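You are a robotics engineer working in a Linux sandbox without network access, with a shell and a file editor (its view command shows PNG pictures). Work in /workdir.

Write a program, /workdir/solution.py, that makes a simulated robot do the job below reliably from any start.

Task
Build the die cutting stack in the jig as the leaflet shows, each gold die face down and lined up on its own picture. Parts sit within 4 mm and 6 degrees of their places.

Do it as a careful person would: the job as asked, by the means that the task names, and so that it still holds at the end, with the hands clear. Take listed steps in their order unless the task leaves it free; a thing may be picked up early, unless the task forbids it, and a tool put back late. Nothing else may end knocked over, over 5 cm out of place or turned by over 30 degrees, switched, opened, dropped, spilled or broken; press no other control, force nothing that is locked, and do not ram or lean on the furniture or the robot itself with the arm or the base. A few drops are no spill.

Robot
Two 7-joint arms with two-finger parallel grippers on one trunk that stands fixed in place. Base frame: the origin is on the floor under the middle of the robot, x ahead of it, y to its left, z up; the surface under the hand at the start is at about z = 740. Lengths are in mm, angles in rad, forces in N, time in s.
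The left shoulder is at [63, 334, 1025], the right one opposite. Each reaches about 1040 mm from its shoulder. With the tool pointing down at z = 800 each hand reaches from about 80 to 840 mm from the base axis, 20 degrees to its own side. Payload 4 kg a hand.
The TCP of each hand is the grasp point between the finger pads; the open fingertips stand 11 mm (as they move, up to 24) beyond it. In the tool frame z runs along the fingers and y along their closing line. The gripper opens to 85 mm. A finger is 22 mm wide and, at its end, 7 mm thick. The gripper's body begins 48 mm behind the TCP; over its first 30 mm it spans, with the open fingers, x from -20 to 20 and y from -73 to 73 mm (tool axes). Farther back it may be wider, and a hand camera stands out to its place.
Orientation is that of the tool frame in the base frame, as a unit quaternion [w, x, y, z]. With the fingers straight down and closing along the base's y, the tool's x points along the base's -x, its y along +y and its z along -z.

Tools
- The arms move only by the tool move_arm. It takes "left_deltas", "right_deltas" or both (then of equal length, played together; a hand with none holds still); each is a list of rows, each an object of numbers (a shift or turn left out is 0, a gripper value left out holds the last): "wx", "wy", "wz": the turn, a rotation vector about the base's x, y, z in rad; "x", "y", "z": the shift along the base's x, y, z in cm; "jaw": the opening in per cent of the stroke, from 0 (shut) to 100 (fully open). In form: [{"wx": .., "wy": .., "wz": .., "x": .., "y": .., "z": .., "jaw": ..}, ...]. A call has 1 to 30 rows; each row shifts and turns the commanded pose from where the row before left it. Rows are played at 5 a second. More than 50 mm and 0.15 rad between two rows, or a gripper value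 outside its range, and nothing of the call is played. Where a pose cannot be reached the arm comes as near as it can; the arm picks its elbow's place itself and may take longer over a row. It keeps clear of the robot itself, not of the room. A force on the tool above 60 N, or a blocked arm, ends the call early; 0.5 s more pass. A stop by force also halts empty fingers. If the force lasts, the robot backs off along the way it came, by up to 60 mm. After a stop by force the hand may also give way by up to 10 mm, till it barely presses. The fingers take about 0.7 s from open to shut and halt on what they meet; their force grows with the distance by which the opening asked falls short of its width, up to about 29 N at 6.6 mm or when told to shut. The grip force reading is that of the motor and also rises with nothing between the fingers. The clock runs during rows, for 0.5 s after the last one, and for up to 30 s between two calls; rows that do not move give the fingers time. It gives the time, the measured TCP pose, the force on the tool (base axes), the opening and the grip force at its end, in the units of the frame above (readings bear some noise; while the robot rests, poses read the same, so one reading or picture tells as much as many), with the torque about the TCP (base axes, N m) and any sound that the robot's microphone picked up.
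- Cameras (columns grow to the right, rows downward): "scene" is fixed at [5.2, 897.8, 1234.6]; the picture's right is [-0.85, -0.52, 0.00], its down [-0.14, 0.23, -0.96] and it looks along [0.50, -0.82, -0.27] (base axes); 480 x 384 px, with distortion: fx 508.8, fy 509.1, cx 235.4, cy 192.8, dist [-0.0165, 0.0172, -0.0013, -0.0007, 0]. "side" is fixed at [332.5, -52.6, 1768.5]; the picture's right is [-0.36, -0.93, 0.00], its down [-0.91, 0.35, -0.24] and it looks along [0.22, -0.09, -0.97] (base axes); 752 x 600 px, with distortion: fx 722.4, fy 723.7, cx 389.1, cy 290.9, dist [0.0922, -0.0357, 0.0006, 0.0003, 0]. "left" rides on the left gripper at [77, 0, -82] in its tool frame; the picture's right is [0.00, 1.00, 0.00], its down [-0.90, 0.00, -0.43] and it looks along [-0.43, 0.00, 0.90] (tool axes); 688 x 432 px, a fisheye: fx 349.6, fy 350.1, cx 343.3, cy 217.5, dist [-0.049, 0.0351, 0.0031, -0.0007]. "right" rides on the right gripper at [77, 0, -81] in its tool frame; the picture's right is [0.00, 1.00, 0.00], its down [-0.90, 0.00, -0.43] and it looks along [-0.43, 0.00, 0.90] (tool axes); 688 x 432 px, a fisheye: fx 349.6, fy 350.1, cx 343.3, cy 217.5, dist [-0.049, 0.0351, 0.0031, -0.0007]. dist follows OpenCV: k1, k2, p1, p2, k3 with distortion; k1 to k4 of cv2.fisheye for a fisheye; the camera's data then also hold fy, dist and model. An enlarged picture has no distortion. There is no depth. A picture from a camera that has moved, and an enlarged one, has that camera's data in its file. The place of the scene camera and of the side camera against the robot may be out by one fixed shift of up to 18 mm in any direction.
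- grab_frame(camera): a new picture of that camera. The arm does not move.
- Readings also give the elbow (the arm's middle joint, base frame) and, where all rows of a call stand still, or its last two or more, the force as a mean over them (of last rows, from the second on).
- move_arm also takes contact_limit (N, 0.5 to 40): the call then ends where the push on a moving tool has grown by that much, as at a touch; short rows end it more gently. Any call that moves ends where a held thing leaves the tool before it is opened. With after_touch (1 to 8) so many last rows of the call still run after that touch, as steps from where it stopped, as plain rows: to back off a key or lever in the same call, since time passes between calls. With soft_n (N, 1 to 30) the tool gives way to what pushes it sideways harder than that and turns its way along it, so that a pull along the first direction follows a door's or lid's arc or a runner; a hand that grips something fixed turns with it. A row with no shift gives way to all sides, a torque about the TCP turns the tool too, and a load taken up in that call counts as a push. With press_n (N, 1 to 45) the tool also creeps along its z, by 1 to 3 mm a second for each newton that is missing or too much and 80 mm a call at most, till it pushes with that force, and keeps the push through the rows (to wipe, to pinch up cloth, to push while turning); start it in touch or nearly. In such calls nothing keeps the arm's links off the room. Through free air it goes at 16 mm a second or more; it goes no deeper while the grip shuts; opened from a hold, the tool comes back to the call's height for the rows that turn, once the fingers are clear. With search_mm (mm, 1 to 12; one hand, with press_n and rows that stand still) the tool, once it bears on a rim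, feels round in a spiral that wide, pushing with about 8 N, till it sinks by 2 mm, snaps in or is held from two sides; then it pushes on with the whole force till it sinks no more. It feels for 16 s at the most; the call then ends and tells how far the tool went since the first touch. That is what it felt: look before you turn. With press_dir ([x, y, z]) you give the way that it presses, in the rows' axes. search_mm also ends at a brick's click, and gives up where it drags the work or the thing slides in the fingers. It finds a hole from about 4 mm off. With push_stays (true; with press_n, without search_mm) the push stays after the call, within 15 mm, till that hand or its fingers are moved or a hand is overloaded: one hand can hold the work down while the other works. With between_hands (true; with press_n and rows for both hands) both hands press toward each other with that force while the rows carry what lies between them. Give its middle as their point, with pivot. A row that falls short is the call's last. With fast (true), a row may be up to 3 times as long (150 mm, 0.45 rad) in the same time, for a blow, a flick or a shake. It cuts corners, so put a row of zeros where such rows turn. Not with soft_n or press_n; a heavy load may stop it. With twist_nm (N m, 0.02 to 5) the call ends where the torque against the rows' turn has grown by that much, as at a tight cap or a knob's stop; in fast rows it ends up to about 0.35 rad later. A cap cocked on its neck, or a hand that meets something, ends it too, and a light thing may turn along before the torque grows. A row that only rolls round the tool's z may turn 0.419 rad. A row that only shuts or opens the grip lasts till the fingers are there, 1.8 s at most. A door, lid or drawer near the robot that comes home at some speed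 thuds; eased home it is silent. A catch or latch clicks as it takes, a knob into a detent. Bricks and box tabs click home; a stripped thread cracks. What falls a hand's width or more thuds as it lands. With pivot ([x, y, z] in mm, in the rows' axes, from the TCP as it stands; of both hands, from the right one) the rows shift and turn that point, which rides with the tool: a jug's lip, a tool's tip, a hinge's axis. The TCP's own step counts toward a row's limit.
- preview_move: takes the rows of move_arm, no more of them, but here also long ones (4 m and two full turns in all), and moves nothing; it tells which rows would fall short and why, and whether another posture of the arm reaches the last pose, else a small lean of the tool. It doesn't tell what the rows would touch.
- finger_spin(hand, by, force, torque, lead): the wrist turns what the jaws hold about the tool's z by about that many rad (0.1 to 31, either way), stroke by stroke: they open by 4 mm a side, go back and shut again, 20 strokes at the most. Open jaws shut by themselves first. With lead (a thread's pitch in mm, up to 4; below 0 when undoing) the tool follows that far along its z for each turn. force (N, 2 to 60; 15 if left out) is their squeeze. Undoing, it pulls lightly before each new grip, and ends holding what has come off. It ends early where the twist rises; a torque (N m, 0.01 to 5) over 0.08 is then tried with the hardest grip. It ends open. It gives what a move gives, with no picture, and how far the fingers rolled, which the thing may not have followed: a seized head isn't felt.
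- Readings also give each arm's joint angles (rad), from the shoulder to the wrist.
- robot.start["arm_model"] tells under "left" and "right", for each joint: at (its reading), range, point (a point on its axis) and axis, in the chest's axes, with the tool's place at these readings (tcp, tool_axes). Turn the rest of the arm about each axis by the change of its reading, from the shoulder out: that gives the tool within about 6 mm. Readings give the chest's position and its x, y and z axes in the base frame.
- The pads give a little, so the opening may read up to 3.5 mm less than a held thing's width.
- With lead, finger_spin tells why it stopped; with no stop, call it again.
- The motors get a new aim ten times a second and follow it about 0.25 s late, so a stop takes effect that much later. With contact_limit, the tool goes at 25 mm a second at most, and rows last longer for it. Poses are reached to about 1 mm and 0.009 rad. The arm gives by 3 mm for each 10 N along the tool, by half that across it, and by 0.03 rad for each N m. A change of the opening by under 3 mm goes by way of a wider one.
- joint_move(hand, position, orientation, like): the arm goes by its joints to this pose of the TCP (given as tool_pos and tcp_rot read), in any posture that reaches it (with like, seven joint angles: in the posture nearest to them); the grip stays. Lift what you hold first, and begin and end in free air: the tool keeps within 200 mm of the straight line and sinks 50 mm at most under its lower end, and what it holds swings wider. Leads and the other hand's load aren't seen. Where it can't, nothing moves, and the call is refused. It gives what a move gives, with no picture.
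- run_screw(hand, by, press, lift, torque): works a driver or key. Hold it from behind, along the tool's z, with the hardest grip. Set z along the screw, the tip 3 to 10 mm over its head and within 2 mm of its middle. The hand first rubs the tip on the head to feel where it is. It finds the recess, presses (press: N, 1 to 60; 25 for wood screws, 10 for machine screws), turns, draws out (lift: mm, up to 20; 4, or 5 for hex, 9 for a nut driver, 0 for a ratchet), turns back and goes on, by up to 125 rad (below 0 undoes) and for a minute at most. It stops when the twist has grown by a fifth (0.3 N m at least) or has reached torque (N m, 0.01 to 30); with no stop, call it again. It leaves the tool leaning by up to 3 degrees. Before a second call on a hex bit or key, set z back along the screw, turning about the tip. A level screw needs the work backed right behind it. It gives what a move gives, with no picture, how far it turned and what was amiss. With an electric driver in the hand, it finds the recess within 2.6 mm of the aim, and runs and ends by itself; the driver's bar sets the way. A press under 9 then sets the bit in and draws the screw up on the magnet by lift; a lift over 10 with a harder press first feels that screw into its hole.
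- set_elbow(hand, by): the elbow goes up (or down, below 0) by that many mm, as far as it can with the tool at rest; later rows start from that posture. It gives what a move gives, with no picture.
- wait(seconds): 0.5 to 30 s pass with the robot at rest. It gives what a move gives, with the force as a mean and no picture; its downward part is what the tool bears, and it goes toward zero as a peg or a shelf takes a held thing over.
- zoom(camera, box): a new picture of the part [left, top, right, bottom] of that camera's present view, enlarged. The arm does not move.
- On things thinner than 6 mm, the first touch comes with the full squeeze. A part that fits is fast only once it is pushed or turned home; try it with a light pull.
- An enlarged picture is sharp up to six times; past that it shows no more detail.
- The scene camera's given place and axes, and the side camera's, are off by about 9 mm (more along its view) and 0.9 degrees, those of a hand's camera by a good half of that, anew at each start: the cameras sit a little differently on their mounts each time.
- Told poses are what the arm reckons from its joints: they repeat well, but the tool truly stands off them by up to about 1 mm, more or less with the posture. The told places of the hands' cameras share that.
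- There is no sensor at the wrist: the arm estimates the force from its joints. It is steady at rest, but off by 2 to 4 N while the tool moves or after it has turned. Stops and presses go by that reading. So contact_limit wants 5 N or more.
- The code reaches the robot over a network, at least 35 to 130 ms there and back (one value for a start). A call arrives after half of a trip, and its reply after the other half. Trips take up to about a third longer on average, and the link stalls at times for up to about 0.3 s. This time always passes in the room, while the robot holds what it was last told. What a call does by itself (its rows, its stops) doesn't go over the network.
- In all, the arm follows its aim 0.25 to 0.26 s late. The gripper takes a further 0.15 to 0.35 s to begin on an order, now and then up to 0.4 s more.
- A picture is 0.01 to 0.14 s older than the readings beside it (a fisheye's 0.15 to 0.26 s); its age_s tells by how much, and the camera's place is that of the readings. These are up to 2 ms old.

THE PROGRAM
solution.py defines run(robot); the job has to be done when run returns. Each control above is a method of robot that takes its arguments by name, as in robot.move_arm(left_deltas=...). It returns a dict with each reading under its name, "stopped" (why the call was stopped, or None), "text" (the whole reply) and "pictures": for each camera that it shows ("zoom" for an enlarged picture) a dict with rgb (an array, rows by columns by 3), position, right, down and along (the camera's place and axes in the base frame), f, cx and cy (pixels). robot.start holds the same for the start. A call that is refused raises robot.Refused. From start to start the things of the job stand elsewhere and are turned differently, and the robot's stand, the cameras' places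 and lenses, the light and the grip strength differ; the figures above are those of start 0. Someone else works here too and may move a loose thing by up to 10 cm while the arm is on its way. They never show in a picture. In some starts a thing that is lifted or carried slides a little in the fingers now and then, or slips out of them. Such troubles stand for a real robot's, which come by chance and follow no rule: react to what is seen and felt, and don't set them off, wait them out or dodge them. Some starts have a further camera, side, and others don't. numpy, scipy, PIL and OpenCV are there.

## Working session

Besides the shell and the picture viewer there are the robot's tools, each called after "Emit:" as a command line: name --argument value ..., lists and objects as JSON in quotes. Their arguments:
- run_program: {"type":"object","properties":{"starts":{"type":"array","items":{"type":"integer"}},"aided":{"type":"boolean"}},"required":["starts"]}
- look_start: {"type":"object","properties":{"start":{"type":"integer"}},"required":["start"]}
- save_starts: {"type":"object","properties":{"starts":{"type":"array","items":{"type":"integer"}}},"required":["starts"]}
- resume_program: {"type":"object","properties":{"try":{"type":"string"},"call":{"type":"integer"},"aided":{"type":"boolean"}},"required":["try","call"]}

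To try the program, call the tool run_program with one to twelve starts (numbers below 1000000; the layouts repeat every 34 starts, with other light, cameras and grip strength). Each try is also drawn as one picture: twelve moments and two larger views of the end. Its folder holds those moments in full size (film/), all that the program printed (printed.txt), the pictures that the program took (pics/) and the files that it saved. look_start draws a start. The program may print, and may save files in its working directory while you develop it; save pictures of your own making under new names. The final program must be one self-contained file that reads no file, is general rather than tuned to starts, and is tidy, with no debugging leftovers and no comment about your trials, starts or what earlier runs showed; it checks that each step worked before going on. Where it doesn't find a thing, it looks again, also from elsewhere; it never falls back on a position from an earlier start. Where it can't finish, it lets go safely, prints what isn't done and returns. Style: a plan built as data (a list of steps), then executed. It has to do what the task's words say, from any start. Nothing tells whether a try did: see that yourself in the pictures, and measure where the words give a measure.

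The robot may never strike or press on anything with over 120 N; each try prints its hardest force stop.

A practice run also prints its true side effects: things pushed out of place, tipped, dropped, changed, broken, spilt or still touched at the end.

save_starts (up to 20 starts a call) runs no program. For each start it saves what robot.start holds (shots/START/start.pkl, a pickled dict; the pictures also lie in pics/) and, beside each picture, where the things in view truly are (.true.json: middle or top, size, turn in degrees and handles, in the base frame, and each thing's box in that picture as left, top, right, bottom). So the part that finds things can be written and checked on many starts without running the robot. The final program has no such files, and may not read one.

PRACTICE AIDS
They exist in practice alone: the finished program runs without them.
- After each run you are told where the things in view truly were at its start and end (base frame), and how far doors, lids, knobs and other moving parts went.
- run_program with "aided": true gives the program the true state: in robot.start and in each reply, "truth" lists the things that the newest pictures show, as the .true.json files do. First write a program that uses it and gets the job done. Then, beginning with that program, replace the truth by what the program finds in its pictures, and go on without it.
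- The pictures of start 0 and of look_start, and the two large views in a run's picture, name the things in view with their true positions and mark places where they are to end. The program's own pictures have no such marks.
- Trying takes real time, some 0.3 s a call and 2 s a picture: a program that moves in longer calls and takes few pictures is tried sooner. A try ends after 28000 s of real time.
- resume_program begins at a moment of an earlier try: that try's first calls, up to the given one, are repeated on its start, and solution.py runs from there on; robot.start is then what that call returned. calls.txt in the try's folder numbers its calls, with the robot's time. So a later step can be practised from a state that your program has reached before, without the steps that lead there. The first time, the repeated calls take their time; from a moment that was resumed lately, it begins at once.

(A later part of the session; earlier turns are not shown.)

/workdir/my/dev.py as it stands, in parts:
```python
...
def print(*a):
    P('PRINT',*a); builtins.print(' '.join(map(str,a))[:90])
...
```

```bash
cd /workdir && cat src/35_search.py src/40_jig.py src/42_dies.py src/44_flat.py; cat my/mk.sh my/dev.py my/state.py my/track.py my/lib.py
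```

```text
Sighting = namedtuple("Sighting", "pose share")


class Raster:
    """A square of places in the x-y plane of a pose, in which patterns are searched."""

    def __init__(self, centre, half, step):
        ticks = np.arange(-half, half + step / 2, step)
        self.places = np.stack(np.meshgrid(ticks, ticks), -1)
        self.centre, self.step = centre, step

    def picture(self, view, z=0.0):
        """The plane as seen from straight above, and where it is visible."""
        points = carry(self.centre, at_height(self.places, z))
        pixels = view.project(points)
        blur = max(0.8, 0.4 * self.step * np.median(view.pixels_per_mm(points)))
        return (sample(cv2.GaussianBlur(view.rgb, (0, 0), blur), pixels),
                sample(view.clear, pixels) > 0.99)

    def edge_maps(self, view, contrast=3.0):
        """Cosine and sine of twice the edges' direction, fading where there is no edge."""
        image, seen = self.picture(view)
        across, down = (cv2.Sobel(image, -1, *order, scale=1 / 8) for order in ((1, 0), (0, 1)))
        maps = np.stack([(down ** 2 - across ** 2).sum(-1), -2 * (across * down).sum(-1),
                         (down ** 2 + across ** 2).sum(-1)], -1)
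        maps *= cv2.erode(seen.astype(np.uint8), np.ones((5, 5)))[..., None]
        maps = cv2.GaussianBlur(maps, (0, 0), 0.7)
        return maps[..., :2] / (maps[..., 2:] + contrast ** 2)

    def correlate(self, maps, points, weights):
        """For every place, the weighted sum of the maps at the points around it."""
        cells = np.round(np.asarray(points)[:, :2] / self.step).astype(int)
        half, size = abs(cells).max(), len(self.places)
        total = np.zeros((size, size), np.float32)
        for layer, column in zip(np.moveaxis(maps, -1, 0), np.transpose(weights)):
            padded = np.pad(layer, half)
            for (x, y), weight in zip(cells + half, column):
                total += np.float32(weight) * padded[y:y + size, x:x + size]
        return total

    def match_edges(self, maps, edges, yaw):
        edges = carry_edges(turn(z=yaw), edges)
        twice = 2 * np.arctan2(edges[:, 4], edges[:, 3])
        return self.correlate(maps, edges, np.c_[np.cos(twice), np.sin(twice)] / len(edges))

    def peaks(self, score, yaws, count=1, spacing=20.0):
        """The poses at which `score(yaw)` is highest, the best first."""
        best = np.full(self.places.shape[:2], -np.inf)
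        best_yaw = np.zeros(best.shape)
        for yaw in yaws:
            scores = score(yaw)
            best_yaw[scores > best] = yaw
            best = np.maximum(best, scores)
        found = []
        for _ in range(count):
            cell = np.unravel_index(np.argmax(best), best.shape)
            found.append(Sighting(self.centre @ level_pose(*self.places[cell], 0, best_yaw[cell]),
                                  best[cell]))
            best[norm(self.places - self.places[cell], axis=-1) < spacing] = -np.inf
        return found


# ---------------------------------------------------------------- seeing the jig

def prism(profile, axis, start, end):
    """Corners and edge samples of a profile of (across, z) drawn out along x (0) or y (1)."""
    faces = [np.insert(np.array(profile, float), axis, at, 1) for at in (start, end)]
    edges = [polygon_edges(face, 3.0, 1.5) for face in faces]
    edges += [segment(a, b, 3.0, 1.5) for a, b in zip(*faces)]
    return np.vstack(faces), np.vstack(edges)


def jig_solids():
    """The corner posts and the arrow as convex solids, with samples of their edges."""
    def wall(axis):
        return [(POCKET[axis], 0), (POCKET[axis], WALL_HEIGHT),
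                (POCKET[axis] + LEAD_IN, POST_HEIGHT), (POST_OUTER[axis], POST_HEIGHT),
                (POST_OUTER[axis], 0)]

    foot = [(POST_INNER[1], -LEDGE_HEIGHT), (POST_INNER[1], 0),
            (POST_OUTER[1], 0), (POST_OUTER[1], -LEDGE_HEIGHT)]
    post = [prism(foot, 0, POST_INNER[0], POST_OUTER[0]),
            prism(wall(1), 0, POST_INNER[0], POST_OUTER[0]),
            prism(wall(0), 1, POST_INNER[1], POCKET[1])]
    arrow = at_height(ARROW, -LEDGE_HEIGHT)
    solids, edges = [arrow], [polygon_edges(arrow, 2.0, 2.0)]
    for (corners, samples), x, y in product(post, (1, -1), (1, -1)):
        solids.append(corners * [x, y, 1])
        edges.append(samples * [x, y, 1, x, y, 1])
    return solids, np.vstack(edges)


def spot_jig(view):
    """The jig's rough pose from its four teal posts and its red arrow, or None."""
    raster = Raster(shift(*WORK_CENTRE, TABLE_Z + JIG_BASE + LEDGE_HEIGHT), 480, 3.0)

    def tint(height, first, second, full):
        image = raster.picture(view, height)[0]
        excess = (image[..., first].min(-1) - image[..., second].max(-1)) / (image.max(-1) + 20)
        return cv2.blur(np.clip(excess / full, 0, 1), (3, 3))[..., None]

    teal, red = tint(0, [1, 2], [0], 0.15), tint(-LEDGE_HEIGHT, [0], [1, 2], 0.5)
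    x, y = (POST_INNER + POST_OUTER) / 2
    posts = np.array([(x * i, y * j, 0, 0.25 if i * j else -0.15)
                      for i, j in product((-1, 0, 1), repeat=2)])
    arrow = at_height(ARROW.mean(0, keepdims=True))

    def score(yaw):
        return (raster.correlate(teal, carry(turn(z=yaw), posts[:, :3]), posts[:, 3:])
                * raster.correlate(red, carry(turn(z=yaw), arrow), [[1.0]]))

    best, = raster.peaks(score, np.arange(-180, 180, 3))
    return best.pose if best.share > 0.5 else None


def pad_edges(gap):
    """Samples of the finger pads' outline as the hand's own camera sees it, in the tool frame."""
    tip, inner, side = tip_reach(gap), gap / 2, PAD_WIDTH / 2
    outer, corner = inner + PAD_THICKNESS, tip - PAD_ROUNDING
    corners = np.array([(side, outer, tip - 9), (side, outer, corner), (side, inner, corner),
                        (4, inner, tip - 1), (-4, inner, tip - 1), (-side, inner, corner),
                        (-side, inner, tip - 36)])
    edges = np.vstack([segment(a, b, 0.4, 1.0) for a, b in zip(corners, corners[1:])])
    return np.vstack([edges, edges * [1, -1, 1, -1, 1, -1]])


def fit_jig(views, pad_view, pads, jig, mount):
    """Refines the jig's pose and the camera's mount together; also tells how well they fit.

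    `pad_view` shows the finger pads' edges `pads`. Each view of the jig may be a little off.
    """
    solids, edges = jig_solids()
    views = [*views, pad_view]
    spread = [20, 20, 5, 0.001, 0.001, 5, 6, 6, 6, 0.7, 0.7, 0.7] + [0.4] * 3 * (len(views) - 1)

    def place(values, k):
        camera = views[k].pose
        remount = camera @ inv(nudge(values[6:])) @ inv(camera)
        if views[k] is pad_view:
            return remount
        return remount @ jig @ nudge(values) @ shift(*values[12 + 3 * k:15 + 3 * k])

    for reaches in ([12], [8], [5], [3], [2], [2, 1, 0.7]):
        models = []
        for view in views:
            view.pose = view.told @ mount
            side = silhouette(view, carry_edges(jig, edges), [carry(jig, s) for s in solids])
            models.append(np.c_[edges[:, :3], edges[:, 3:] * side[:, None]][side != 0])
        fit = fit_edges(views, models[:-1] + [pads], place, spread, reaches, brightening)
        jig, mount = jig @ nudge(fit.values), mount @ nudge(fit.values[6:])
    return jig, mount, fit.shares


# ---------------------------------------------------------------- seeing dies and their pictures

LEVEL = (4, 4, 0.01, 0.01, 0.01, 6)


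def die_edges(name, inset=0.0, step=1.5):
    """Samples of a die's outline, drawn in by `inset` mm."""
    edges = polygon_edges(at_height(np.reshape(DIES[name].outline, (-1, 2)) / 10), step, 0.4)
    edges[:, :2] += inset * np.c_[-edges[:, 4], edges[:, 3]]
    return edges


def picture_pose(name):
    x, y, yaw = DIES[name].picture
    return level_pose(x, y, SHEET.thickness / 2, yaw)


def print_edges(names=DIES):
    """Samples of the outlines of the printed pictures, in the sheet's frame."""
    return np.vstack([carry_edges(picture_pose(name), die_edges(name, PRINT_INSET)[::2])
                      for name in names])


def fit_shape(views, edges, pose, spread=LEVEL, reaches=(3, 2, 1, 0.7, 0.5)):
    """The shape's pose refined on the pictures, and the share of its outline that they show."""
    fit = fit_edges(views, [edges] * len(views), lambda values, k: pose @ nudge(values),
                    spread, reaches, floor=2.0)
    return Sighting(pose @ nudge(fit.values), fit.share)


def find_shape(view, edges, near, radius, turned=180, spread=LEVEL, reaches=(3, 2, 1, 0.7, 0.5)):
    """Searches the plane of the pose `near` for a shape, up to `radius` mm and `turned` degrees
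    away from that pose."""
    size = norm(edges[:, :2], axis=1).max()
    raster = Raster(near, radius + size, max(1.0, (radius + size) / 130))
    maps = raster.edge_maps(view)
    nearby = norm(raster.places, axis=-1) <= radius
    yaws = np.linspace(-turned, turned, 2 * int(np.radians(turned) * size / 2.2) + 3)
    peaks = raster.peaks(lambda yaw: raster.match_edges(maps, edges, yaw) * nearby, yaws,
                         count=2 + int(radius / 25), spacing=min(20, radius / 2))
    return max((fit_shape([view], edges, peak.pose, spread, reaches) for peak in peaks),
               key=lambda sighting: sighting.share)


def die_grip(name):
    """The point midway between the pads in the die's frame, with y along the closing line; the
    width between the pads there; and an opening at which they pass the die safely."""
    direction, offset = DIES[name].grip
    frame = turn(z=direction - 90) @ shift(-offset)
    x, y, _ = carry(inv(frame), die_edges(name, step=0.3)[:, :3]).T
    held, passed = y[abs(x) <= PAD_WIDTH / 2], y[abs(x) <= PAD_WIDTH / 2 + 5]
    middle = (held.min() + held.max()) / 2
    return frame @ shift(y=middle), np.ptp(held), 2 * abs(passed - middle).max() + 11


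# ---------------------------------------------------------------- seeing flat parts

def rim_edges(part):
    corners = np.array([(1, 1), (-1, 1), (-1, -1), (1, -1)]) * (part.length / 2, part.width / 2)
    return polygon_edges(at_height(corners), 3.0, 8.0)


def face_edges(part):
    """The edges by which a part is measured when its face is in view."""
    return print_edges() if part is SHEET else rim_edges(part)


def looks_right(views, part, pose):
    """Tells the sheet by its print, and the plates and the shim by the colour of their rim."""
    if part is SHEET:
        facing = max(views, key=lambda view: unit(carry(inv(pose), view.pose[:3, 3]))[2])
        return fit_shape([facing], print_edges(), pose, (3, 3, 2, 2, 1, 1)).share > 0.55
    rim = carry(pose, rim_edges(part)[:, :3])
    rim = rim[rim[:, 2] > rim[:, 2].max() - 5]
    colours = [sample(view.rgb, view.project(rim))[view.sees(rim)] for view in views]
    green = min((np.median((c[:, 1] - c[:, 0]) / (c[:, 1] + 10)) for c in colours if len(c)),
                default=0.0)
    return green > 0.12 if part.green else green < 0.12


def fit_standing(views, part, pose):
    """The refined pose of a part that stands in the rack, or None if it is not there."""
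    edges = rim_edges(part)
    top = edges[edges[:, 1] > part.width / 2 - 1]
    sides = [edges[(edges[:, 4] * way > 0.5) & (edges[:, 1] > -20)] for way in (1, -1)]

    def place(values, k=0):
        return pose @ about((0, part.width / 2, 0), nudge(values))

    fit = fit_edges(views * 3, [model for model in (top, *sides) for _ in views], place,
                    (10, 0.3, 5, 0.1, 3, 0.1), (10, 6, 4, 3, 3),
                    colour_change if part is SHEET else stripe(part.thickness), 2.0)
    pose, shares = place(fit.values), fit.shares.reshape(3, -1)
    whole = shares[0].min() > 0.7 and shares[1:].max(1).min() > 0.7
    DEBUG('standing', part.name, pose[:3, 3], shares.ravel(), whole and looks_right(views, part, pose))
    return pose if whole and looks_right(views, part, pose) else None


def find_standing(views, part, near, radius):
    """The pose of the part of this kind that stands nearest to the jig, or None."""
    half = part.length / 2
    raster = Raster(shift(near[0], near[1], SLOT_FLOOR + part.width), radius + half, 2.5)
    maps = [raster.edge_maps(view) for view in views]
    rim = segment((-half, 0, 0), (half, 0, 0), 5.0, 4.0)
    beyond = [segment((x * (half + 5), 0, 0), (x * (half + 30), 0, 0), 5.0) for x in (1, -1)]

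    def score(yaw):
        on, *past = (np.min([raster.match_edges(m, edges, yaw) for m in maps], 0)
                     for edges in (rim, *beyond))
        return on - 0.7 * np.maximum(np.max(past, 0), 0)

    below_rim = turn(x=90 - RACK_LEAN) @ shift(y=-part.width / 2)
    poses = [fit_standing(views, part, peak.pose @ below_rim)
             for peak in raster.peaks(score, np.arange(-66, 67, 1.5), count=8, spacing=35)]
    return min((pose for pose in poses if pose is not None),
               key=lambda pose: pose[1, 3], default=None)
#!/bin/bash
cd /workdir; cat src/*.py my/dev.py "$@" > solution.py; echo "run=guard(run)" >> solution.py

import pickle,time,builtins
np.set_printoptions(precision=2, suppress=True, linewidth=190)
LOG=open('log.txt','w'); SPY=[None]
def P(*a):
    builtins.print(*[round(float(x),2) if isinstance(x,(float,np.floating)) else x for x in a],file=LOG); LOG.flush()
def print(*a):
    P('PRINT',*a); builtins.print(' '.join(map(str,a))[:90])
def DEBUG(*a): P(' ',SPY[0].n,*a)
class Spy:
    def __init__(s,robot):
        s.r=robot; s.start=robot.start; s.Refused=robot.Refused; s.truth=robot.start.get('truth'); s.n=0; s.last=robot.start; SPY[0]=s; s.rec=[]
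    def __getattr__(s,k):
        def f(**kw):
            s.n+=1; r=getattr(s.r,k)(**kw)
            if r.get('truth') and r['pictures']: s.truth=r['truth']
            if 'time_s' in r: s.last=r
            if r.get('stopped'): P('  STOP',s.n,k,r['stopped'])
            for key in r:
                if k not in ('zoom','grab_frame','preview_move') and key not in s.start and key!='truth' and 'joints allow' not in key and 'mean force' not in key and not key.startswith('stopped'): P('  NOTE',s.n,key,'::',r[key] if r[key]!=key else '')
            s.rec.append((k,kw,{a:b for a,b in r.items() if a!='pictures'}))
            return r
        return f
    def tr(s,name): return [t for t in s.truth or [] if name in t['name']]
    def show(s,*names):
        for n in names:
            for t in s.tr(n): P('    T',t['name'],t['centre'],t['yaw'],t['tilt'],t['foot_top_z'])
def TRUTH(hand,name,pose):
    p=hand.frame@pose; ts=SPY[0].tr(name.split()[0] if 'green' in name else name)
    if ts:
        t=min(ts,key=lambda t:norm(t['centre']-p[:3,3])); P('      truth',name,t['centre'],t['yaw'],t['tilt'],'diff',t['centre']-p[:3,3])
def SHOW(v,edges,pose):
    im=np.ascontiguousarray(np.clip(v.rgb*(0.7+0.3*v.clear[...,None]),0,255).astype(np.uint8)[...,::-1])
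    for u in v.project(carry(pose,edges[:,:3])):
        if abs(u).max()<5000: cv2.circle(im,(int(u[0]*16),int(u[1]*16)),14,(0,0,255),-1,cv2.LINE_AA,4)
    cv2.imwrite(f'show{SPY[0].n:03d}.jpg',im)
def STEP(job,step):
    P('STEP',SPY[0].n,step.words,SPY[0].last['time_s'],time.process_time())
    st={k:v for k,v in vars(job).items() if k not in('left','right','board_view','robot') and not callable(v)}
    STATES[SPY[0].n]=dict(step=PLAN.index(step),job=st,hands={h.side:(h.frame,h.mount,h.aim) for h in (job.left,job.right)})
    pickle.dump(STATES,open('states.pkl','wb'))
STATES={}
def six(p): return np.r_[p[:3,3],rotvec(p)]
def guard(f):
    def g(robot):
        robot=Spy(robot)
        try: f(robot)
        except Exception:
            import traceback; P(traceback.format_exc()[-700:]); builtins.print('EXC')
        P('END',robot.n); pickle.dump(robot.rec,open('rec.pkl','wb'))
    return g
# usage: state.py RUN CALL [go] -> my/st.py defining restore(robot) (and run, if go)
import pickle,sys,numpy as np,base64
S=pickle.load(open(f'/workdir/runs/{sys.argv[1]}/states.pkl','rb')); n=int(sys.argv[2]); k=max(c for c in S if c<=n)
out=f'''
import base64
ST=pickle.loads(base64.b64decode({base64.b64encode(pickle.dumps(S[k]))!r}))
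_Job=Job
def restore(robot):
    job=_Job(robot); vars(job).update(ST['job'])
    for h in (job.left,job.right):
        f,m,a=ST['hands'][h.side]; h.adopt_frame(f); h.mount=m
        if apart(a,h.pose)[0]<4: h.aim=a
    return job
'''
if len(sys.argv)>3: out+=f"Job=restore; PLAN[:]=PLAN[ST['step']:][:{sys.argv[3]}]\n"
open('/workdir/my/st.py','w').write(out); print(k,{c:S[c]['step'] for c in S})
import pickle,sys,numpy as np
rec=pickle.load(open(f'/workdir/runs/{sys.argv[1]}/rec.pkl','rb')); last={}
for i,(k,kw,r) in enumerate(rec,1):
    for t in r.get('truth') or []:
        if any(n in t['name'] for n in sys.argv[2:]):
            key=t['name']+(str(t['tilt']>80) if 'green' in t['name'] else ''); v=(t['centre'],t['yaw'],t['tilt'])
            if last.get(key)!=v: print(i,k,t['name'][:9],*v)
            last[key]=v
import glob,pickle,json,sys,re,time
sys.path.insert(0,'/workdir/my')
for _f in sorted(glob.glob('/workdir/src/*.py')): exec(compile(open(_f).read(),_f,'exec'))
from mont import mont
np.set_printoptions(precision=2, suppress=True, linewidth=170)
def pic(f):
    f=f[:-4] if f.endswith('.png') else f
    d=json.load(open(f+'.json')); d['rgb']=cv2.imread(f+'.png')[...,::-1].copy(); return d
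def draw(v,pts=(),col=(255,0,0),im=None,r=1):
    im=np.ascontiguousarray(np.clip(v.rgb*(0.6+0.4*v.clear[...,None]),0,255).astype(np.uint8)[...,::-1]) if im is None else im
    if len(pts):
        for u in v.project(np.asarray(pts)[:,:3]):
            if abs(u).max()<5000: cv2.circle(im,(int(u[0]*16),int(u[1]*16)),int(r*16),col,-1,cv2.LINE_AA,4)
    return im
def undist(d,f=None,size=None):
    K=np.array([[d['f'],0,d['cx']],[0,d['fy'],d['cy']],[0,0,1.]]); h,w=d['rgb'].shape[:2]; f=f or d['f']; w,h=size or (w,h)
    N=np.array([[f,0,w/2],[0,f,h/2],[0,0,1.]])
    m=(cv2.fisheye.initUndistortRectifyMap if d['model']=='fisheye' else cv2.initUndistortRectifyMap)(K,np.array(d['dist'],float),np.eye(3),N,(w,h),cv2.CV_32FC1)
    return dict(d,rgb=cv2.remap(d['rgb'],*m,cv2.INTER_LINEAR),f=f,cx=w/2,cy=h/2)
def truth(s):
    th={}
    for c in ['side','scene','left','right']:
        for t in json.load(open(f'/workdir/shots/{s}/pics/000_{c}.true.json'))['things']: th[(t['name'],tuple(t['centre']))]=t
    return list(th.values())
def six(p): return np.r_[p[:3,3],rotvec(p)]
def logof(run): return pickle.load(open(f'/workdir/runs/{run}/log.pkl','rb'))
def cal_of(run):
    o={}
    for l in open(f'runs/{run}/log.txt'):
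        if l.startswith(('right [','left [')):
            a,b=[np.array(x.split(),float) for x in re.findall(r'\[(.*?)\]',l)]; o[l.split()[0]]=(nudge(a),nudge(b))
    return o
DEBUG=SHOW=TRUTH=lambda *a:None
```

View /workdir/start0/pics/000_side.png

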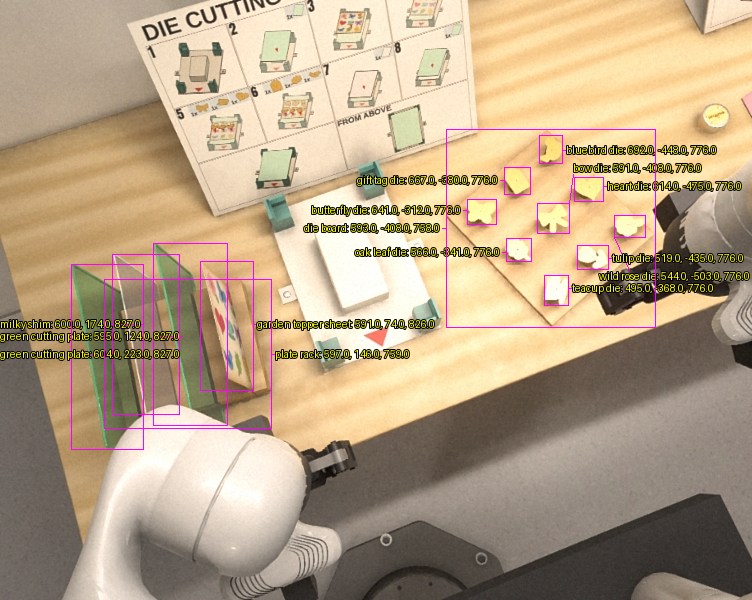

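```bash
cd /workdir && cat > my/t.py <<'E'
import pickle,numpy as np
rec=pickle.load(open('runs/021_start6/rec.pkl','rb'))
for i in range(280,len(rec)):
    k,kw,r=rec[i]
    print(i+1,k,{a:(len(b) if isinstance(b,list) else b) for a,b in kw.items()},r.get('time_s'))
print(rec[-1][2]['text'][:1500])
print(rec[-1][1])
E
python3 my/t.py; grep -v "standing.*False" runs/021_start6/log.txt | cut -c1-170 | head -130
```

```text
281 move_arm {'right_deltas': 7} 485.6
282 move_arm {'right_deltas': 8} 487.8
283 zoom {'camera': 'left', 'box': 4} None
284 zoom {'camera': 'right', 'box': 4} None
285 move_arm {'left_deltas': 17} 492.0
time_s: 492.0
left_tool_pos: [424.7, 379.9, 1098.1]
left_tcp_rot: [-0.003, -0.705, 0.71, 0.001]
left_contact_force: [-1.0, 0.7, 0.6]
left_mean force: [-0.63, 0.16, 0.6]
left_ft_torque: [0.21, -0.09, 0.17]
left_finger_gap: 85.1
left_gripper_force: 0.0
left_joint angles: [-0.756, 0.202, -0.761, 1.522, 0.138, 1.478, 1.569]
left_elbow: [114.2, 390.0, 1437.8]
right_tool_pos: [577.7, -98.7, 959.3]
right_tcp_rot: [-0.108, 0.985, -0.016, 0.132]
right_contact_force: [0.2, 0.4, -0.9]
right_mean force: [0.14, 0.21, -1.12]
right_ft_torque: [-0.02, -0.09, -0.18]
right_finger_gap: 84.7
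right_gripper_force: 0.0
right_joint angles: [0.906, 0.567, 0.855, 1.62, -0.74, 0.925, 0.166]
right_elbow: [208.0, -153.0, 1377.1]
left joints allow a turn about the tool's z of: [2.443, -4.712]
chest position: [-0.1, -0.1, 1024.6]
chest axes: [[1.0, 0.0, 0.0], [0.0, 1.0, 0.0], [0.0, 0.0, 1.0]]
{'left_deltas': [{'x': -0.9238698127115655, 'y': 1.9852023121789284, 'z': 0.13637973236402406, 'wx': 0.0448464196024238, 'wy': -0.008552050621015862, 'wz': -0.1055509760168158}, {'x': -0.9238698127115655, 'y': 1.9852023121789284, 'z': 0.13637973236402406, 'wx': 0.0448464196024238, 'wy': -0.008552050621015862, 'wz': -0.1055509760168158}, {'x': -0.9238698127115655, 'y': 1.9852023121789284, 'z': 0.13637973236402406, 'wx': 0.0448464196024238, 'wy': -0.008552050621015862, 'wz': -0.1055509760168158}, {'x': -0.9238698127115655, 'y': 1.9852023121789284, 'z': 0.13637973236402406, 'wx': 0.0448464196024238, 'wy': -0.008552050621015862, 'wz': -0.1055509760168158}, {'x': -0.9238698127115655, 'y': 1.9852023121789284, 'z': 0.13637973236402406, 'wx': 0.0448464196024238, 'wy': -0.008552050621015862, 'wz': -0.1055509760168158}, {'x': -0.9238698127115655, 'y': 1.9852023121789284, 'z': 0.13637973236402406, 'wx': 0.0448464196024238, 'wy': -0.008552050621015862, 'wz': -0.1055509760168158}, {'x': -0.9238698127115655, 'y': 1.9852023121789284, 'z': 0.13637973236402406, 'wx': 0.0448464196024238, 'wy': -0.008552050621015862, 'wz': -0.1055509760168158}, {'x': -0.9238698127115655, 'y': 1.9852023121789284, 'z': 0.13637973236402406, 'wx': 0.0448464196024238, 'wy': -0.008552050621015862, 'wz': -0.1055509760168158}, {'x': -0.9238698127115655, 'y': 1.9852023121789284, 'z': 0.13637973236402406, 'wx': 0.0448464196024238, 'wy': -0.008552050621015862, 'wz': -0.1055509760168158}, {'x': -0.9238698127115655, 'y': 1.9852023121789284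, 'z': 0.13637973236402406, 'wx': 0.0448464196024238, 'wy': -0.008552050621015862, 'wz': -0.1055509760168158}, {'x': -0.9238698127115655, 'y': 1.9852023121789284, 'z': 0.13637973236402406, 'wx': 0.0448464196024238, 'wy': -0.008552050621015862, 'wz': -0.1055509760168158}, {'x': -0.9238698127115655, 'y': 1.9852023121789284, 'z': 0.13637973236402406, 'wx': 0.0448464196024238, 'wy': -0.008552050621015862, 'wz': -0.1055509760168158}, {'x': -0.9238698127115655, 'y': 1.9852023121789284, 'z': 0.13637973236402406, 'wx': 0.0448464196024238, 'wy': -0.008552050621015862, 'wz': -0.1055509760168158}, {'x': -0.9238698127115655, 'y': 1.9852023121789284, 'z': 0.13637973236402406, 'wx': 0.0448464196024238, 'wy': -0.008552050621015862, 'wz': -0.1055509760168158}, {'x': -0.9238698127115655, 'y': 1.9852023121789284, 'z': 0.13637973236402406, 'wx': 0.0448464196024238, 'wy': -0.008552050621015862, 'wz': -0.1055509760168158}, {'x': 0.0}, {'x': 0.0}]}
STEP 0 find the jig and calibrate the cameras on it 0.0 0.43
  18 cal right [631.14 -60.61 788.42  -0.     0.     0.11] [ 5.21 -0.84 -3.09 -0.28 -0.09  0.19] [0.83 0.8  0.81 0.95 0.81 1.  ]
  31 cal left [632.99 -59.37 789.64  -0.     0.    -0.12] [-3.78  1.2  -1.01 -0.07 -0.1   0.2 ] [0.87 0.81 0.86 0.92 0.9  0.99]
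STEP 32 lay the bottom plate 56.5 3.07
  36 standing green plate [ 17.89 295.44  37.19] [1.   1.   1.   0.9  1.   0.97] True
  36 standing green plate [-27.81 384.68  37.25] [1.   1.   0.93 0.97 1.   1.  ] True
  39 standing green plate [ 17.18 295.92  36.93] [1.   1.   1.   0.87 1.   1.  ] True
  42 standing green plate [ 16.77 294.84  36.83] [1.   1.   1.   0.87 1.   1.  ] True
  43 gripped 3.3 [ 0.   0.2 -0.4] [-1.97 -0.01  0.9   0.34 -0.16 -0.55]
  47 held left [-1.37 -0.16  0.06 -0.14 -0.23 -0.14] 0.98 3.3
  50 handover 3.3 [ 0.3  1.4 -2.8] [ 0.5  0.  -4.3] [-0.63  1.09 -0.85  1.89 -1.31  0.89  1.15] [-0.29  0.85 -0.14  2.   -1.61  1.46  1.28]
  54 held right [-0.62  2.25 -0.56 -0.16 -0.04 -0.07] 1.0 3.3
      truth green plate [633.0, -45.0, 860.0] -90.0 40 diff [ 0.05 -2.23 -0.5 ]
  57 down [ 0.5  0.9 -2.3]
  60 off [ 1.1 -0.4 -2. ] 24.17 [ -8.59 -63.99  10.26] [-0.1   0.92  0.04  1.71 -1.41  0.93  1.15]
  64 laid green plate [-0.73 -0.1   1.97 -0.02  0.13 -0.03] 0.99
      truth green plate [633.0, -59.0, 792.0] -90.0 0 diff [2.59 1.71 1.62]
STEP 65 lay the topper sheet 122.1 6.78
  69 standing topper sheet [ 38.81 250.08  35.89] [1.   1.   1.   1.   1.   0.97] True
  72 standing topper sheet [ 39.21 250.88  35.75] [1. 1. 1. 1. 1. 1.] True
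  75 standing topper sheet [ 39.18 250.7   35.69] [1.   0.85 1.   1.   0.96 1.  ] True
  76 gripped 0.4 [-1.3 -0.1  1.7] [-1.89 -1.6  -0.01  0.12 -0.24  0.33]
  80 held left [-1.46  0.14  1.53 -0.11  0.38 -0.49] 0.98 0.4
  83 handover 0.4 [-2.4  0.2 -1.4] [ 1.2 -0.5 -3.9] [-0.74  1.27 -1.12  1.87 -1.08  0.62  0.99] [-0.06  0.83  0.17  2.01 -1.7   1.66  1.25]
  87 held right [-0.24  1.97 -0.04  0.25 -0.02  0.  ] 1.0 0.4
      truth topper sheet [635.0, -52.0, 862.0] -90.0 40 diff [ 0.54 -1.79 -1.3 ]
  90 down [ 1.3  1.3 -1.5]
  93 off [ 1.5  0.7 -1.3] 21.27 [ -9.53 -62.92  12.36] [ 0.11  0.93  0.36  1.73 -1.54  1.13  1.16]
  97 laid topper sheet [ 0.53  1.34  3.35  0.   -0.   -0.33] 0.96
      truth topper sheet [634.0, -58.0, 793.0] -90.0 0 diff [2.34 1.27 1.23]
STEP 98 centre the topper sheet 187.6 12.03
  100 sheet [ 0.91  1.43 -0.34] 0.9
  102 press 0.0 4.1 0.89
  106 sheet [-0.13 -0.14 -0.28] 0.95
STEP 106 set the tulip die on its picture 197.2 14.35
  108 find tulip [ -81.58 -299.52  -73.97] 0.98
  114 die grip 29.55 29.6 16.6 13.07 0.98
  117 die held [ 0.35  0.63  0.56 -1.27 -0.29  0.59] 0.99 29.6 0.32
  123 die set tulip [ 0.34  0.02 -0.5 ] 0.93
STEP 123 set the butterfly die on its picture 222.7 15.73
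  123 find butterfly [  84.   -250.71 -148.94] 1.0
  129 die grip 32.99 32.6 17.7 21.11 0.81
  132 die held [-1.48 -0.65  0.45 -0.44 -0.97 -1.28] 0.99 32.6 0.99
  138 die set butterfly [0.62 0.14 0.09] 0.98
STEP 138 set the wild rose die on its picture 244.9 17.09
  138 find wild rose [ -92.55 -370.84  -74.05] 1.0
  144 die grip 32.01 31.8 15.8 30.75 1.42
  147 die held [ 0.93  0.77  0.52 -0.78 -0.25  0.3 ] 1.0 31.8 0.15
  153 die set wild rose [-0.77 -1.15 -3.37] 0.99
STEP 153 set the bow die on its picture 269.2 18.53
  153 find bow [  -4.92 -310.24 -113.99] 0.97
  159 die grip 34.26 34.4 20.8 55.65 1.6
  162 die held [-1.48 -0.04  0.91 -0.88 -1.05 -0.74] 0.99 34.4 1.6
  168 die set bow [ 0.59 -0.71 -0.53] 1.0
STEP 168 set the teacup die on its picture 293.2 20.33
  168 find teacup [ -70.23 -228.12  -63.97] 1.0
  174 die grip 28.99 28.9 16.7 -74.02 -0.45
  177 die held [ 0.57 -1.9  -0.22 -0.17  1.56 -1.08] 0.97 28.9 -1.52
  183 die set teacup [-0.56 -0.11 -0.28] 0.98
STEP 183 set the heart die on its picture 318.6 21.68
  183 find heart [ -17.44 -379.86 -126.03] 0.99
  189 die grip 35.97 35.9 17.5 -2.08 0.85
  192 die held [-0.18  0.5   0.5   0.06 -1.61 -1.43] 1.0 35.9 0.35
  198 die set heart [-0.59  0.12 -0.37] 0.94
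STEP 198 set the gift tag die on its picture 343.1 22.81
  198 find gift tag [  74.73 -322.88 -109.19] 1.0
  204 die grip 26.02 25.5 19.1 -28.75 0.15
  207 die held [-1.04  0.18  0.17 -1.93 -0.1  -0.36] 0.98 25.5 0.47
  213 die set gift tag [ 0.09 -0.35  1.31] 0.69
STEP 213 set the oak leaf die on its picture 365.8 23.92
  213 find oak leaf [   4.94 -239.42  -93.83] 1.0
  219 die grip 28.73 28.5 15.0 1.14 0.62
  222 die held [ 0.01  0.41  0.59 -0.92 -0.24 -0.32] 1.0 28.5 -0.33
  228 die set oak leaf [-0.29 -0.48 -1.73] 0.91
STEP 228 set the bluebird die on its picture 387.6 25.15
  228 find bluebird [  63.15 -394.33  -78.91] 1.0
  235 die grip 27.18 23.3 15.8 -81.88 -0.6
  238 die held [ 2.28  1.63  0.64 -0.1   2.1  13.9 ] 0.96 23.3 -1.48
  244 die set bluebird [ 1.68 -0.68 -0.14] 0.83
STEP 244 lay the shim 414.5 26.39
  256 standing milky shim [ -5.24 340.31  37.12] [1.  1.  0.8 0.7 0.6 1. ] True
  259 standing milky shim [ -5.65 340.53  36.76] [1.   1.   1.   0.87 1.   1.  ] True
  262 standing milky shim [ -5.52 340.24  36.64] [1.  1.  1.  0.8 1.  1. ] True
  263 gripped 0.7 [0.  1.  1.4] [-3.36 -2.14 -0.85  0.13 -0.32 -0.35]
  267 held left [-1.67  2.91  1.58 -0.09  0.04  0.14] 1.0 0.7
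  270 handover 0.7 [0.1 0.6 0.8] [-4.1 -3.2 -3.1] [-0.76  1.32 -1.19  1.87 -0.98  0.56  0.93] [ 0.    0.85  0.25  1.98 -1.71  1.73  1.24]
  274 held right [-0.55 -0.98 -0.87  0.14 -0.03 -0.37] 0.99 0.7
      truth milky shim [633.0, -47.0, 864.0] -91.0 40 diff [ 0.06 -2.04 -0.55]
  277 down [-1.3 -0.8 -3.4]
  280 off [-0.6 -1.9 -2.6] 25.13 [ -9.88 -59.96  14.3 ] [ 0.17  0.95  0.45  1.71 -1.56  1.21  1.13]
  284 laid milky shim [ 0.52 -1.61  2.61 -0.73  0.17 -0.11] 1.0
      truth milky shim [632.0, -61.0, 795.0] -90.0 0 diff [0.34 1.21 3.98]
PRINT Stopped, because the left hand fell short by 5 mm, 1 deg.
PRINT Not done: lay the shim; lay the top plate
END 285
```

```bash
cd /workdir && cat > my/t.py <<'E'
import pickle,numpy as np,sys
np.set_printoptions(precision=1, suppress=True, linewidth=190)
rec=pickle.load(open('runs/021_start6/rec.pkl','rb'))
side='left'; cmd=None; out=[]
for i,(k,kw,r) in enumerate(rec,1):
    if k=='joint_move' and kw['hand']==side: cmd=np.array(r[side+'_tool_pos'])
    if k=='move_arm' and cmd is not None:
        rows=kw.get(side+'_deltas')
        if rows:
            cmd=cmd+10*np.sum([[q.get(a,0) for a in 'xyz'] for q in rows],0)
            out.append(f"{i}{'C' if 'contact_limit' in kw else ''}{'J' if any('jaw' in q for q in rows) else ''} {np.array(r[side+'_tool_pos'])-cmd}")
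print(' | '.join(out))
side='right'; cmd=None; out=[]
for i,(k,kw,r) in enumerate(rec,1):
    if k=='joint_move' and kw['hand']==side: cmd=np.array(r[side+'_tool_pos'])
    if k=='move_arm' and cmd is not None:
        rows=kw.get(side+'_deltas')
        if rows:
            cmd=cmd+10*np.sum([[q.get(a,0) for a in 'xyz'] for q in rows],0)
            if i<140 or i>240: out.append(f"{i}{'C' if 'contact_limit' in kw else ''}{'J' if any('jaw' in q for q in rows) else ''} {np.array(r[side+'_tool_pos'])-cmd}")
print(' | '.join(out))
E
python3 my/t.py
```

```text
20 [ 0.5 -1.1 -0.1] | 22 [ 0.8 -0.7  0.4] | 24 [-0.3 -0.   0.2] | 26 [-1.1 -0.3  0.9] | 28 [-1.1 -0.3  0.7] | 30J [-1.1 -0.2  0.7] | 32J [-0.6  0.   1.5] | 34J [ 0.4 -0.1  0.5] | 37J [ 0.  -0.4  0.5] | 40C [ 0.5 -1.   0.6] | 43J [ 1.2 -0.3  1.1] | 44 [ 0.4 -0.4  1.2] | 45 [-0.1 -0.5  1.1] | 46 [ 0.7 -0.5  0.5] | 51J [ 0.3 -0.6  0.3] | 52J [ 0.9 -0.9  0.6] | 65 [0.9 0.1 0.9] | 67J [ 2.  -0.6  0.7] | 70J [ 1.8 -1.   0.2] | 73C [ 2.2 -0.5  0.1] | 76J [ 2.3 -0.7  0.3] | 77 [ 1.9 -0.   0.2] | 78 [ 1.4 -0.3  0.3] | 79 [ 2.6 -0.4 -0.7] | 84J [ 2.6 -0.4 -0.7] | 85J [ 2.8 -0.3 -0.6] | 98 [ 3.4 -0.1 -0.2] | 246J [ 4.2 -0.2 -0.6] | 250J [ 4.3 -0.2 -0.6] | 254J [ 4.3 -0.2 -0.7] | 257J [ 3.6 -0.5 -0.5] | 260C [ 4.2 -0.7 -0.5] | 263J [ 4.2 -0.7 -0.3] | 264 [ 3.9 -0.5 -0.5] | 265 [ 4.  -0.8 -1.1] | 266 [ 4.2  0.1 -1.2] | 271J [ 4.  -0.3 -1.3] | 272J [ 3.9 -0.7 -1.8] | 285 [ 4.7 -0.1 -1.9]
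5J [ 0.9  1.  -0.5] | 7 [ 0.2  0.7 -0.1] | 9 [ 0.9  0.2 -0. ] | 11 [ 1.3  0.  -0.5] | 13 [ 1.7 -0.1 -1. ] | 15 [ 1.9  0.6 -1.5] | 17J [ 1.9  0.6 -1.4] | 19J [ 1.5  0.  -0.7] | 33J [ 0.8 -0.4 -1.4] | 48J [ 1.5 -0.4 -1.5] | 49 [ 1.2 -0.  -2. ] | 50J [ 1.2  0.2 -1.3] | 53 [ 0.3  0.7 -2.3] | 55 [ 0.7  0.  -1.6] | 56 [ 0.2  0.3 -1.9] | 57 [ 0.   0.6 -1.9] | 58J [ 0.3  0.5 -2.1] | 59 [ 0.6  0.1 -2.4] | 60 [ 0.5  0.5 -1.9] | 61 [ 0.2  0.8 -1.6] | 62J [ 1.   1.1 -1.7] | 66J [ 0.8  0.3 -1.6] | 81J [ 1.1  0.6 -1.3] | 82 [ 0.8  1.  -1.5] | 83J [ 0.8  1.1 -1.1] | 86 [ 1.4  0.7 -1.4] | 88 [ 1.5  0.9 -1.4] | 89 [ 1.3  1.1 -0.7] | 90 [ 1.3  0.2 -1.1] | 91J [ 1.2  0.3 -1. ] | 92 [ 1.3  0.8 -1.9] | 93 [ 1.1  1.1 -1.8] | 94 [ 1.   1.2 -0.9] | 95J [ 0.5  0.6 -1.4] | 99J [ 0.8  0.8 -1.3] | 101 [ 0.6  1.1 -1.9] | 102 [0.8 1.1 0.9] | 103 [1.4 2.3 0.9] | 104 [ 1.   1.1 -1.6] | 105J [ 0.5  0.8 -1.2] | 107J [ 1.   0.5 -1.7] | 109J [ 1.   0.2 -1.7] | 111 [ 1.2  0.8 -1.3] | 112C [ 0.8  0.5 -1.6] | 114J [ 0.9  0.5 -1.3] | 115 [ 0.6  1.1 -2. ] | 116 [ 1.5  0.7 -1.9] | 118 [ 1.2  0.9 -1. ] | 119 [ 0.6  0.9 -1.9] | 120 [ 1.6  0.8 -1.4] | 121J [ 1.6  0.8 -1.4] | 122 [ 1.1  0.8 -1.1] | 124J [ 0.8  0.2 -1.2] | 126 [ 0.8  0.3 -1.3] | 127C [ 0.6  0.6 -1.5] | 129J [ 0.7  0.7 -1.2] | 130 [ 0.9  0.2 -1.6] | 131 [ 0.8  0.8 -1.7] | 133 [ 1.   1.  -1.2] | 134 [ 0.4  1.  -2. ] | 135 [ 1.1  0.6 -1.5] | 136J [ 1.   0.8 -1.6] | 137 [ 1.   1.  -1.6] | 139J [ 0.4  0.5 -2.1] | 241 [ 0.1  0.9 -3.1] | 242J [-0.   0.9 -3.1] | 243 [-0.   1.2 -2.8] | 245J [-0.4  1.4 -3.3] | 249J [ 0.2  1.5 -3.4] | 253J [-0.   1.5 -4. ] | 268J [-0.   1.2 -3.9] | 269 [ 0.   1.4 -3.8] | 270J [-0.1  1.7 -2.1] | 273 [ 0.2  0.5 -3.6] | 275 [ 0.3  0.4 -2.4] | 276 [ 0.3  0.8 -3.5] | 277 [ 0.3  1.2 -3.4] | 278J [-0.4  0.7 -3.4] | 279 [-0.4  0.2 -3.5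] | 280 [ 0.3  0.9 -3.1] | 281 [ 0.3  1.  -2.3] | 282J [ 0.1  0.7 -3. ]
```

```bash
cd /workdir && cat my/e7.py; ls runs | tail -8; cat runs/022*/log.txt | cut -c1-160; cat runs/023*/log.txt | cut -c1-160
```

```text
def run(robot):
    job=restore(robot); R=job.right; n='tulip'; e=die_edges(n); F,w,op=die_grip(n)
    goal=job.sheet@picture_pose(n)@shift(z=1)
    def see():
        v=R.look(goal[:3,3],60); s=find_shape(v,e,goal,25,40); P('see',six(inv(goal)@s.pose),s.share); robot.show('tulip','sheet'); return s.pose
    def touch(g,f=3):
        R.move(shift(z=20)@g,shift(z=5)@g,step=10); f0=R.force[2]
        for d in np.arange(3,-6,-1):
            R.move(shift(z=d)@g)
            if R.force[2]-f0>f: break
        P('touch',d,R.pose[2,3]-g[2,3],R.force[2]-f0)
    R.move(shift(z=25)@R.aim,jaw=op); d=see()
    R.set_jaw(0.5); g=R.within_reach(pointing_down(*d[:2,3],d[2,3]+24.4,yaw_of(R.pose)),d[:3,3]); touch(g,2)
    R.move(shift(0,-8)@R.aim,step=2); robot.show('tulip','sheet'); P(R.force)
    R.move(about(d[:3,3],turn(z=10))@R.aim,swing=2); robot.show('tulip','sheet')
    R.move(shift(z=-4)@R.aim); P(R.force)
    R.move(shift(-8,0)@R.aim,step=2); robot.show('tulip','sheet'); P(R.force)
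    R.move(shift(z=25)@R.aim); R.set_jaw(60); see()
017_start6
018_start6
019_start6
020_start6
021_start33
021_start6
022_start33
023_start33
see [-7.76  2.05  0.   -0.   -0.   -4.8 ] 0.99
    T tulip die [730.0, -49.0, 794.0] -79.0 0 [794.0, 794.0]
    T garden topper sheet [683.0, -9.0, 793.0] -90.0 0 [793.0, 794.0]
touch -2 -0.31 4.0
28.55 28.4 0.7 [-0.3 -0.8  9.2] 28.05
    T tulip die [730.0, -46.0, 794.0] -79.0 1 [793.0, 795.0]
    T garden topper sheet [684.0, -9.0, 793.0] -90.0 0 [793.0, 794.0]
25.55 25.2 0.6 [-0.8 -1.   9.9] 28.15
    T tulip die [730.0, -47.0, 794.0] -79.0 1 [793.0, 795.0]
    T garden topper sheet [684.0, -9.0, 793.0] -90.0 0 [793.0, 794.0]
25.2 0.2
    T tulip die [730.0, -47.0, 794.0] -79.0 1 [793.0, 795.0]
    T garden topper sheet [684.0, -9.0, 793.0] -90.0 0 [793.0, 794.0]
  NOTE 19 right hand out of reach, approached as far as the arm can :: row 2 (row 2: joint 4 at its end (1 is at the shoulder); short by 11.0 mm and 0.0 rad)
Traceback (most recent call last):
  File "solution.py", line 1178, in g
    try: f(robot)
         ~^^^^^^^
  File "solution.py", line 1211, in run
    P(R.gap,R.squeeze); robot.show('tulip','sheet'); R.set_jaw(op); R.move(shift(z=40)@R.aim); d=see()
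                                                                    ~~~~~~^^^^^^^^^^^^^^^^^^^
  File "solution.py", line 719, in move
    self.play(rows, poses[-1], **options)
    ~~~~~~~~~^^^^^^^^^^^^^^^^^^^^^^^^^^^^
  File "solution.py", line 712, in play
    raise Trouble(f"the {self.side} hand fell short by {distance:.0f} mm, {angle:.0f} deg")
<run_path>.Trouble: the right hand fell short by 12 mm, 0 deg

END 19
see [-7.57  2.14  0.   -0.   -0.   -4.62] 0.99
    T tulip die [730.0, -49.0, 794.0] -79.0 0 [794.0, 794.0]
    T garden topper sheet [683.0, -9.0, 793.0] -90.0 0 [793.0, 794.0]
touch 1 0.2 2.1
    T tulip die [730.0, -49.0, 794.0] -79.0 0 [794.0, 794.0]
    T garden topper sheet [683.0, -9.0, 793.0] -90.0 0 [793.0, 794.0]
[2.9 2.9 1.9]
    T tulip die [730.0, -49.0, 794.0] -79.0 0 [794.0, 794.0]
    T garden topper sheet [683.0, -9.0, 793.0] -90.0 0 [793.0, 794.0]
[1.5 1.  5.5]
    T tulip die [730.0, -49.0, 794.0] -79.0 0 [794.0, 794.0]
    T garden topper sheet [683.0, -9.0, 793.0] -90.0 0 [793.0, 794.0]
[4.9 1.2 5.2]
see [-2.22 -5.51  0.    0.    0.   -0.52] 0.87
    T tulip die [725.0, -58.0, 794.0] -76.0 0 [794.0, 794.0]
    T garden topper sheet [683.0, -9.0, 793.0] -90.0 0 [793.0, 794.0]
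END 16
```

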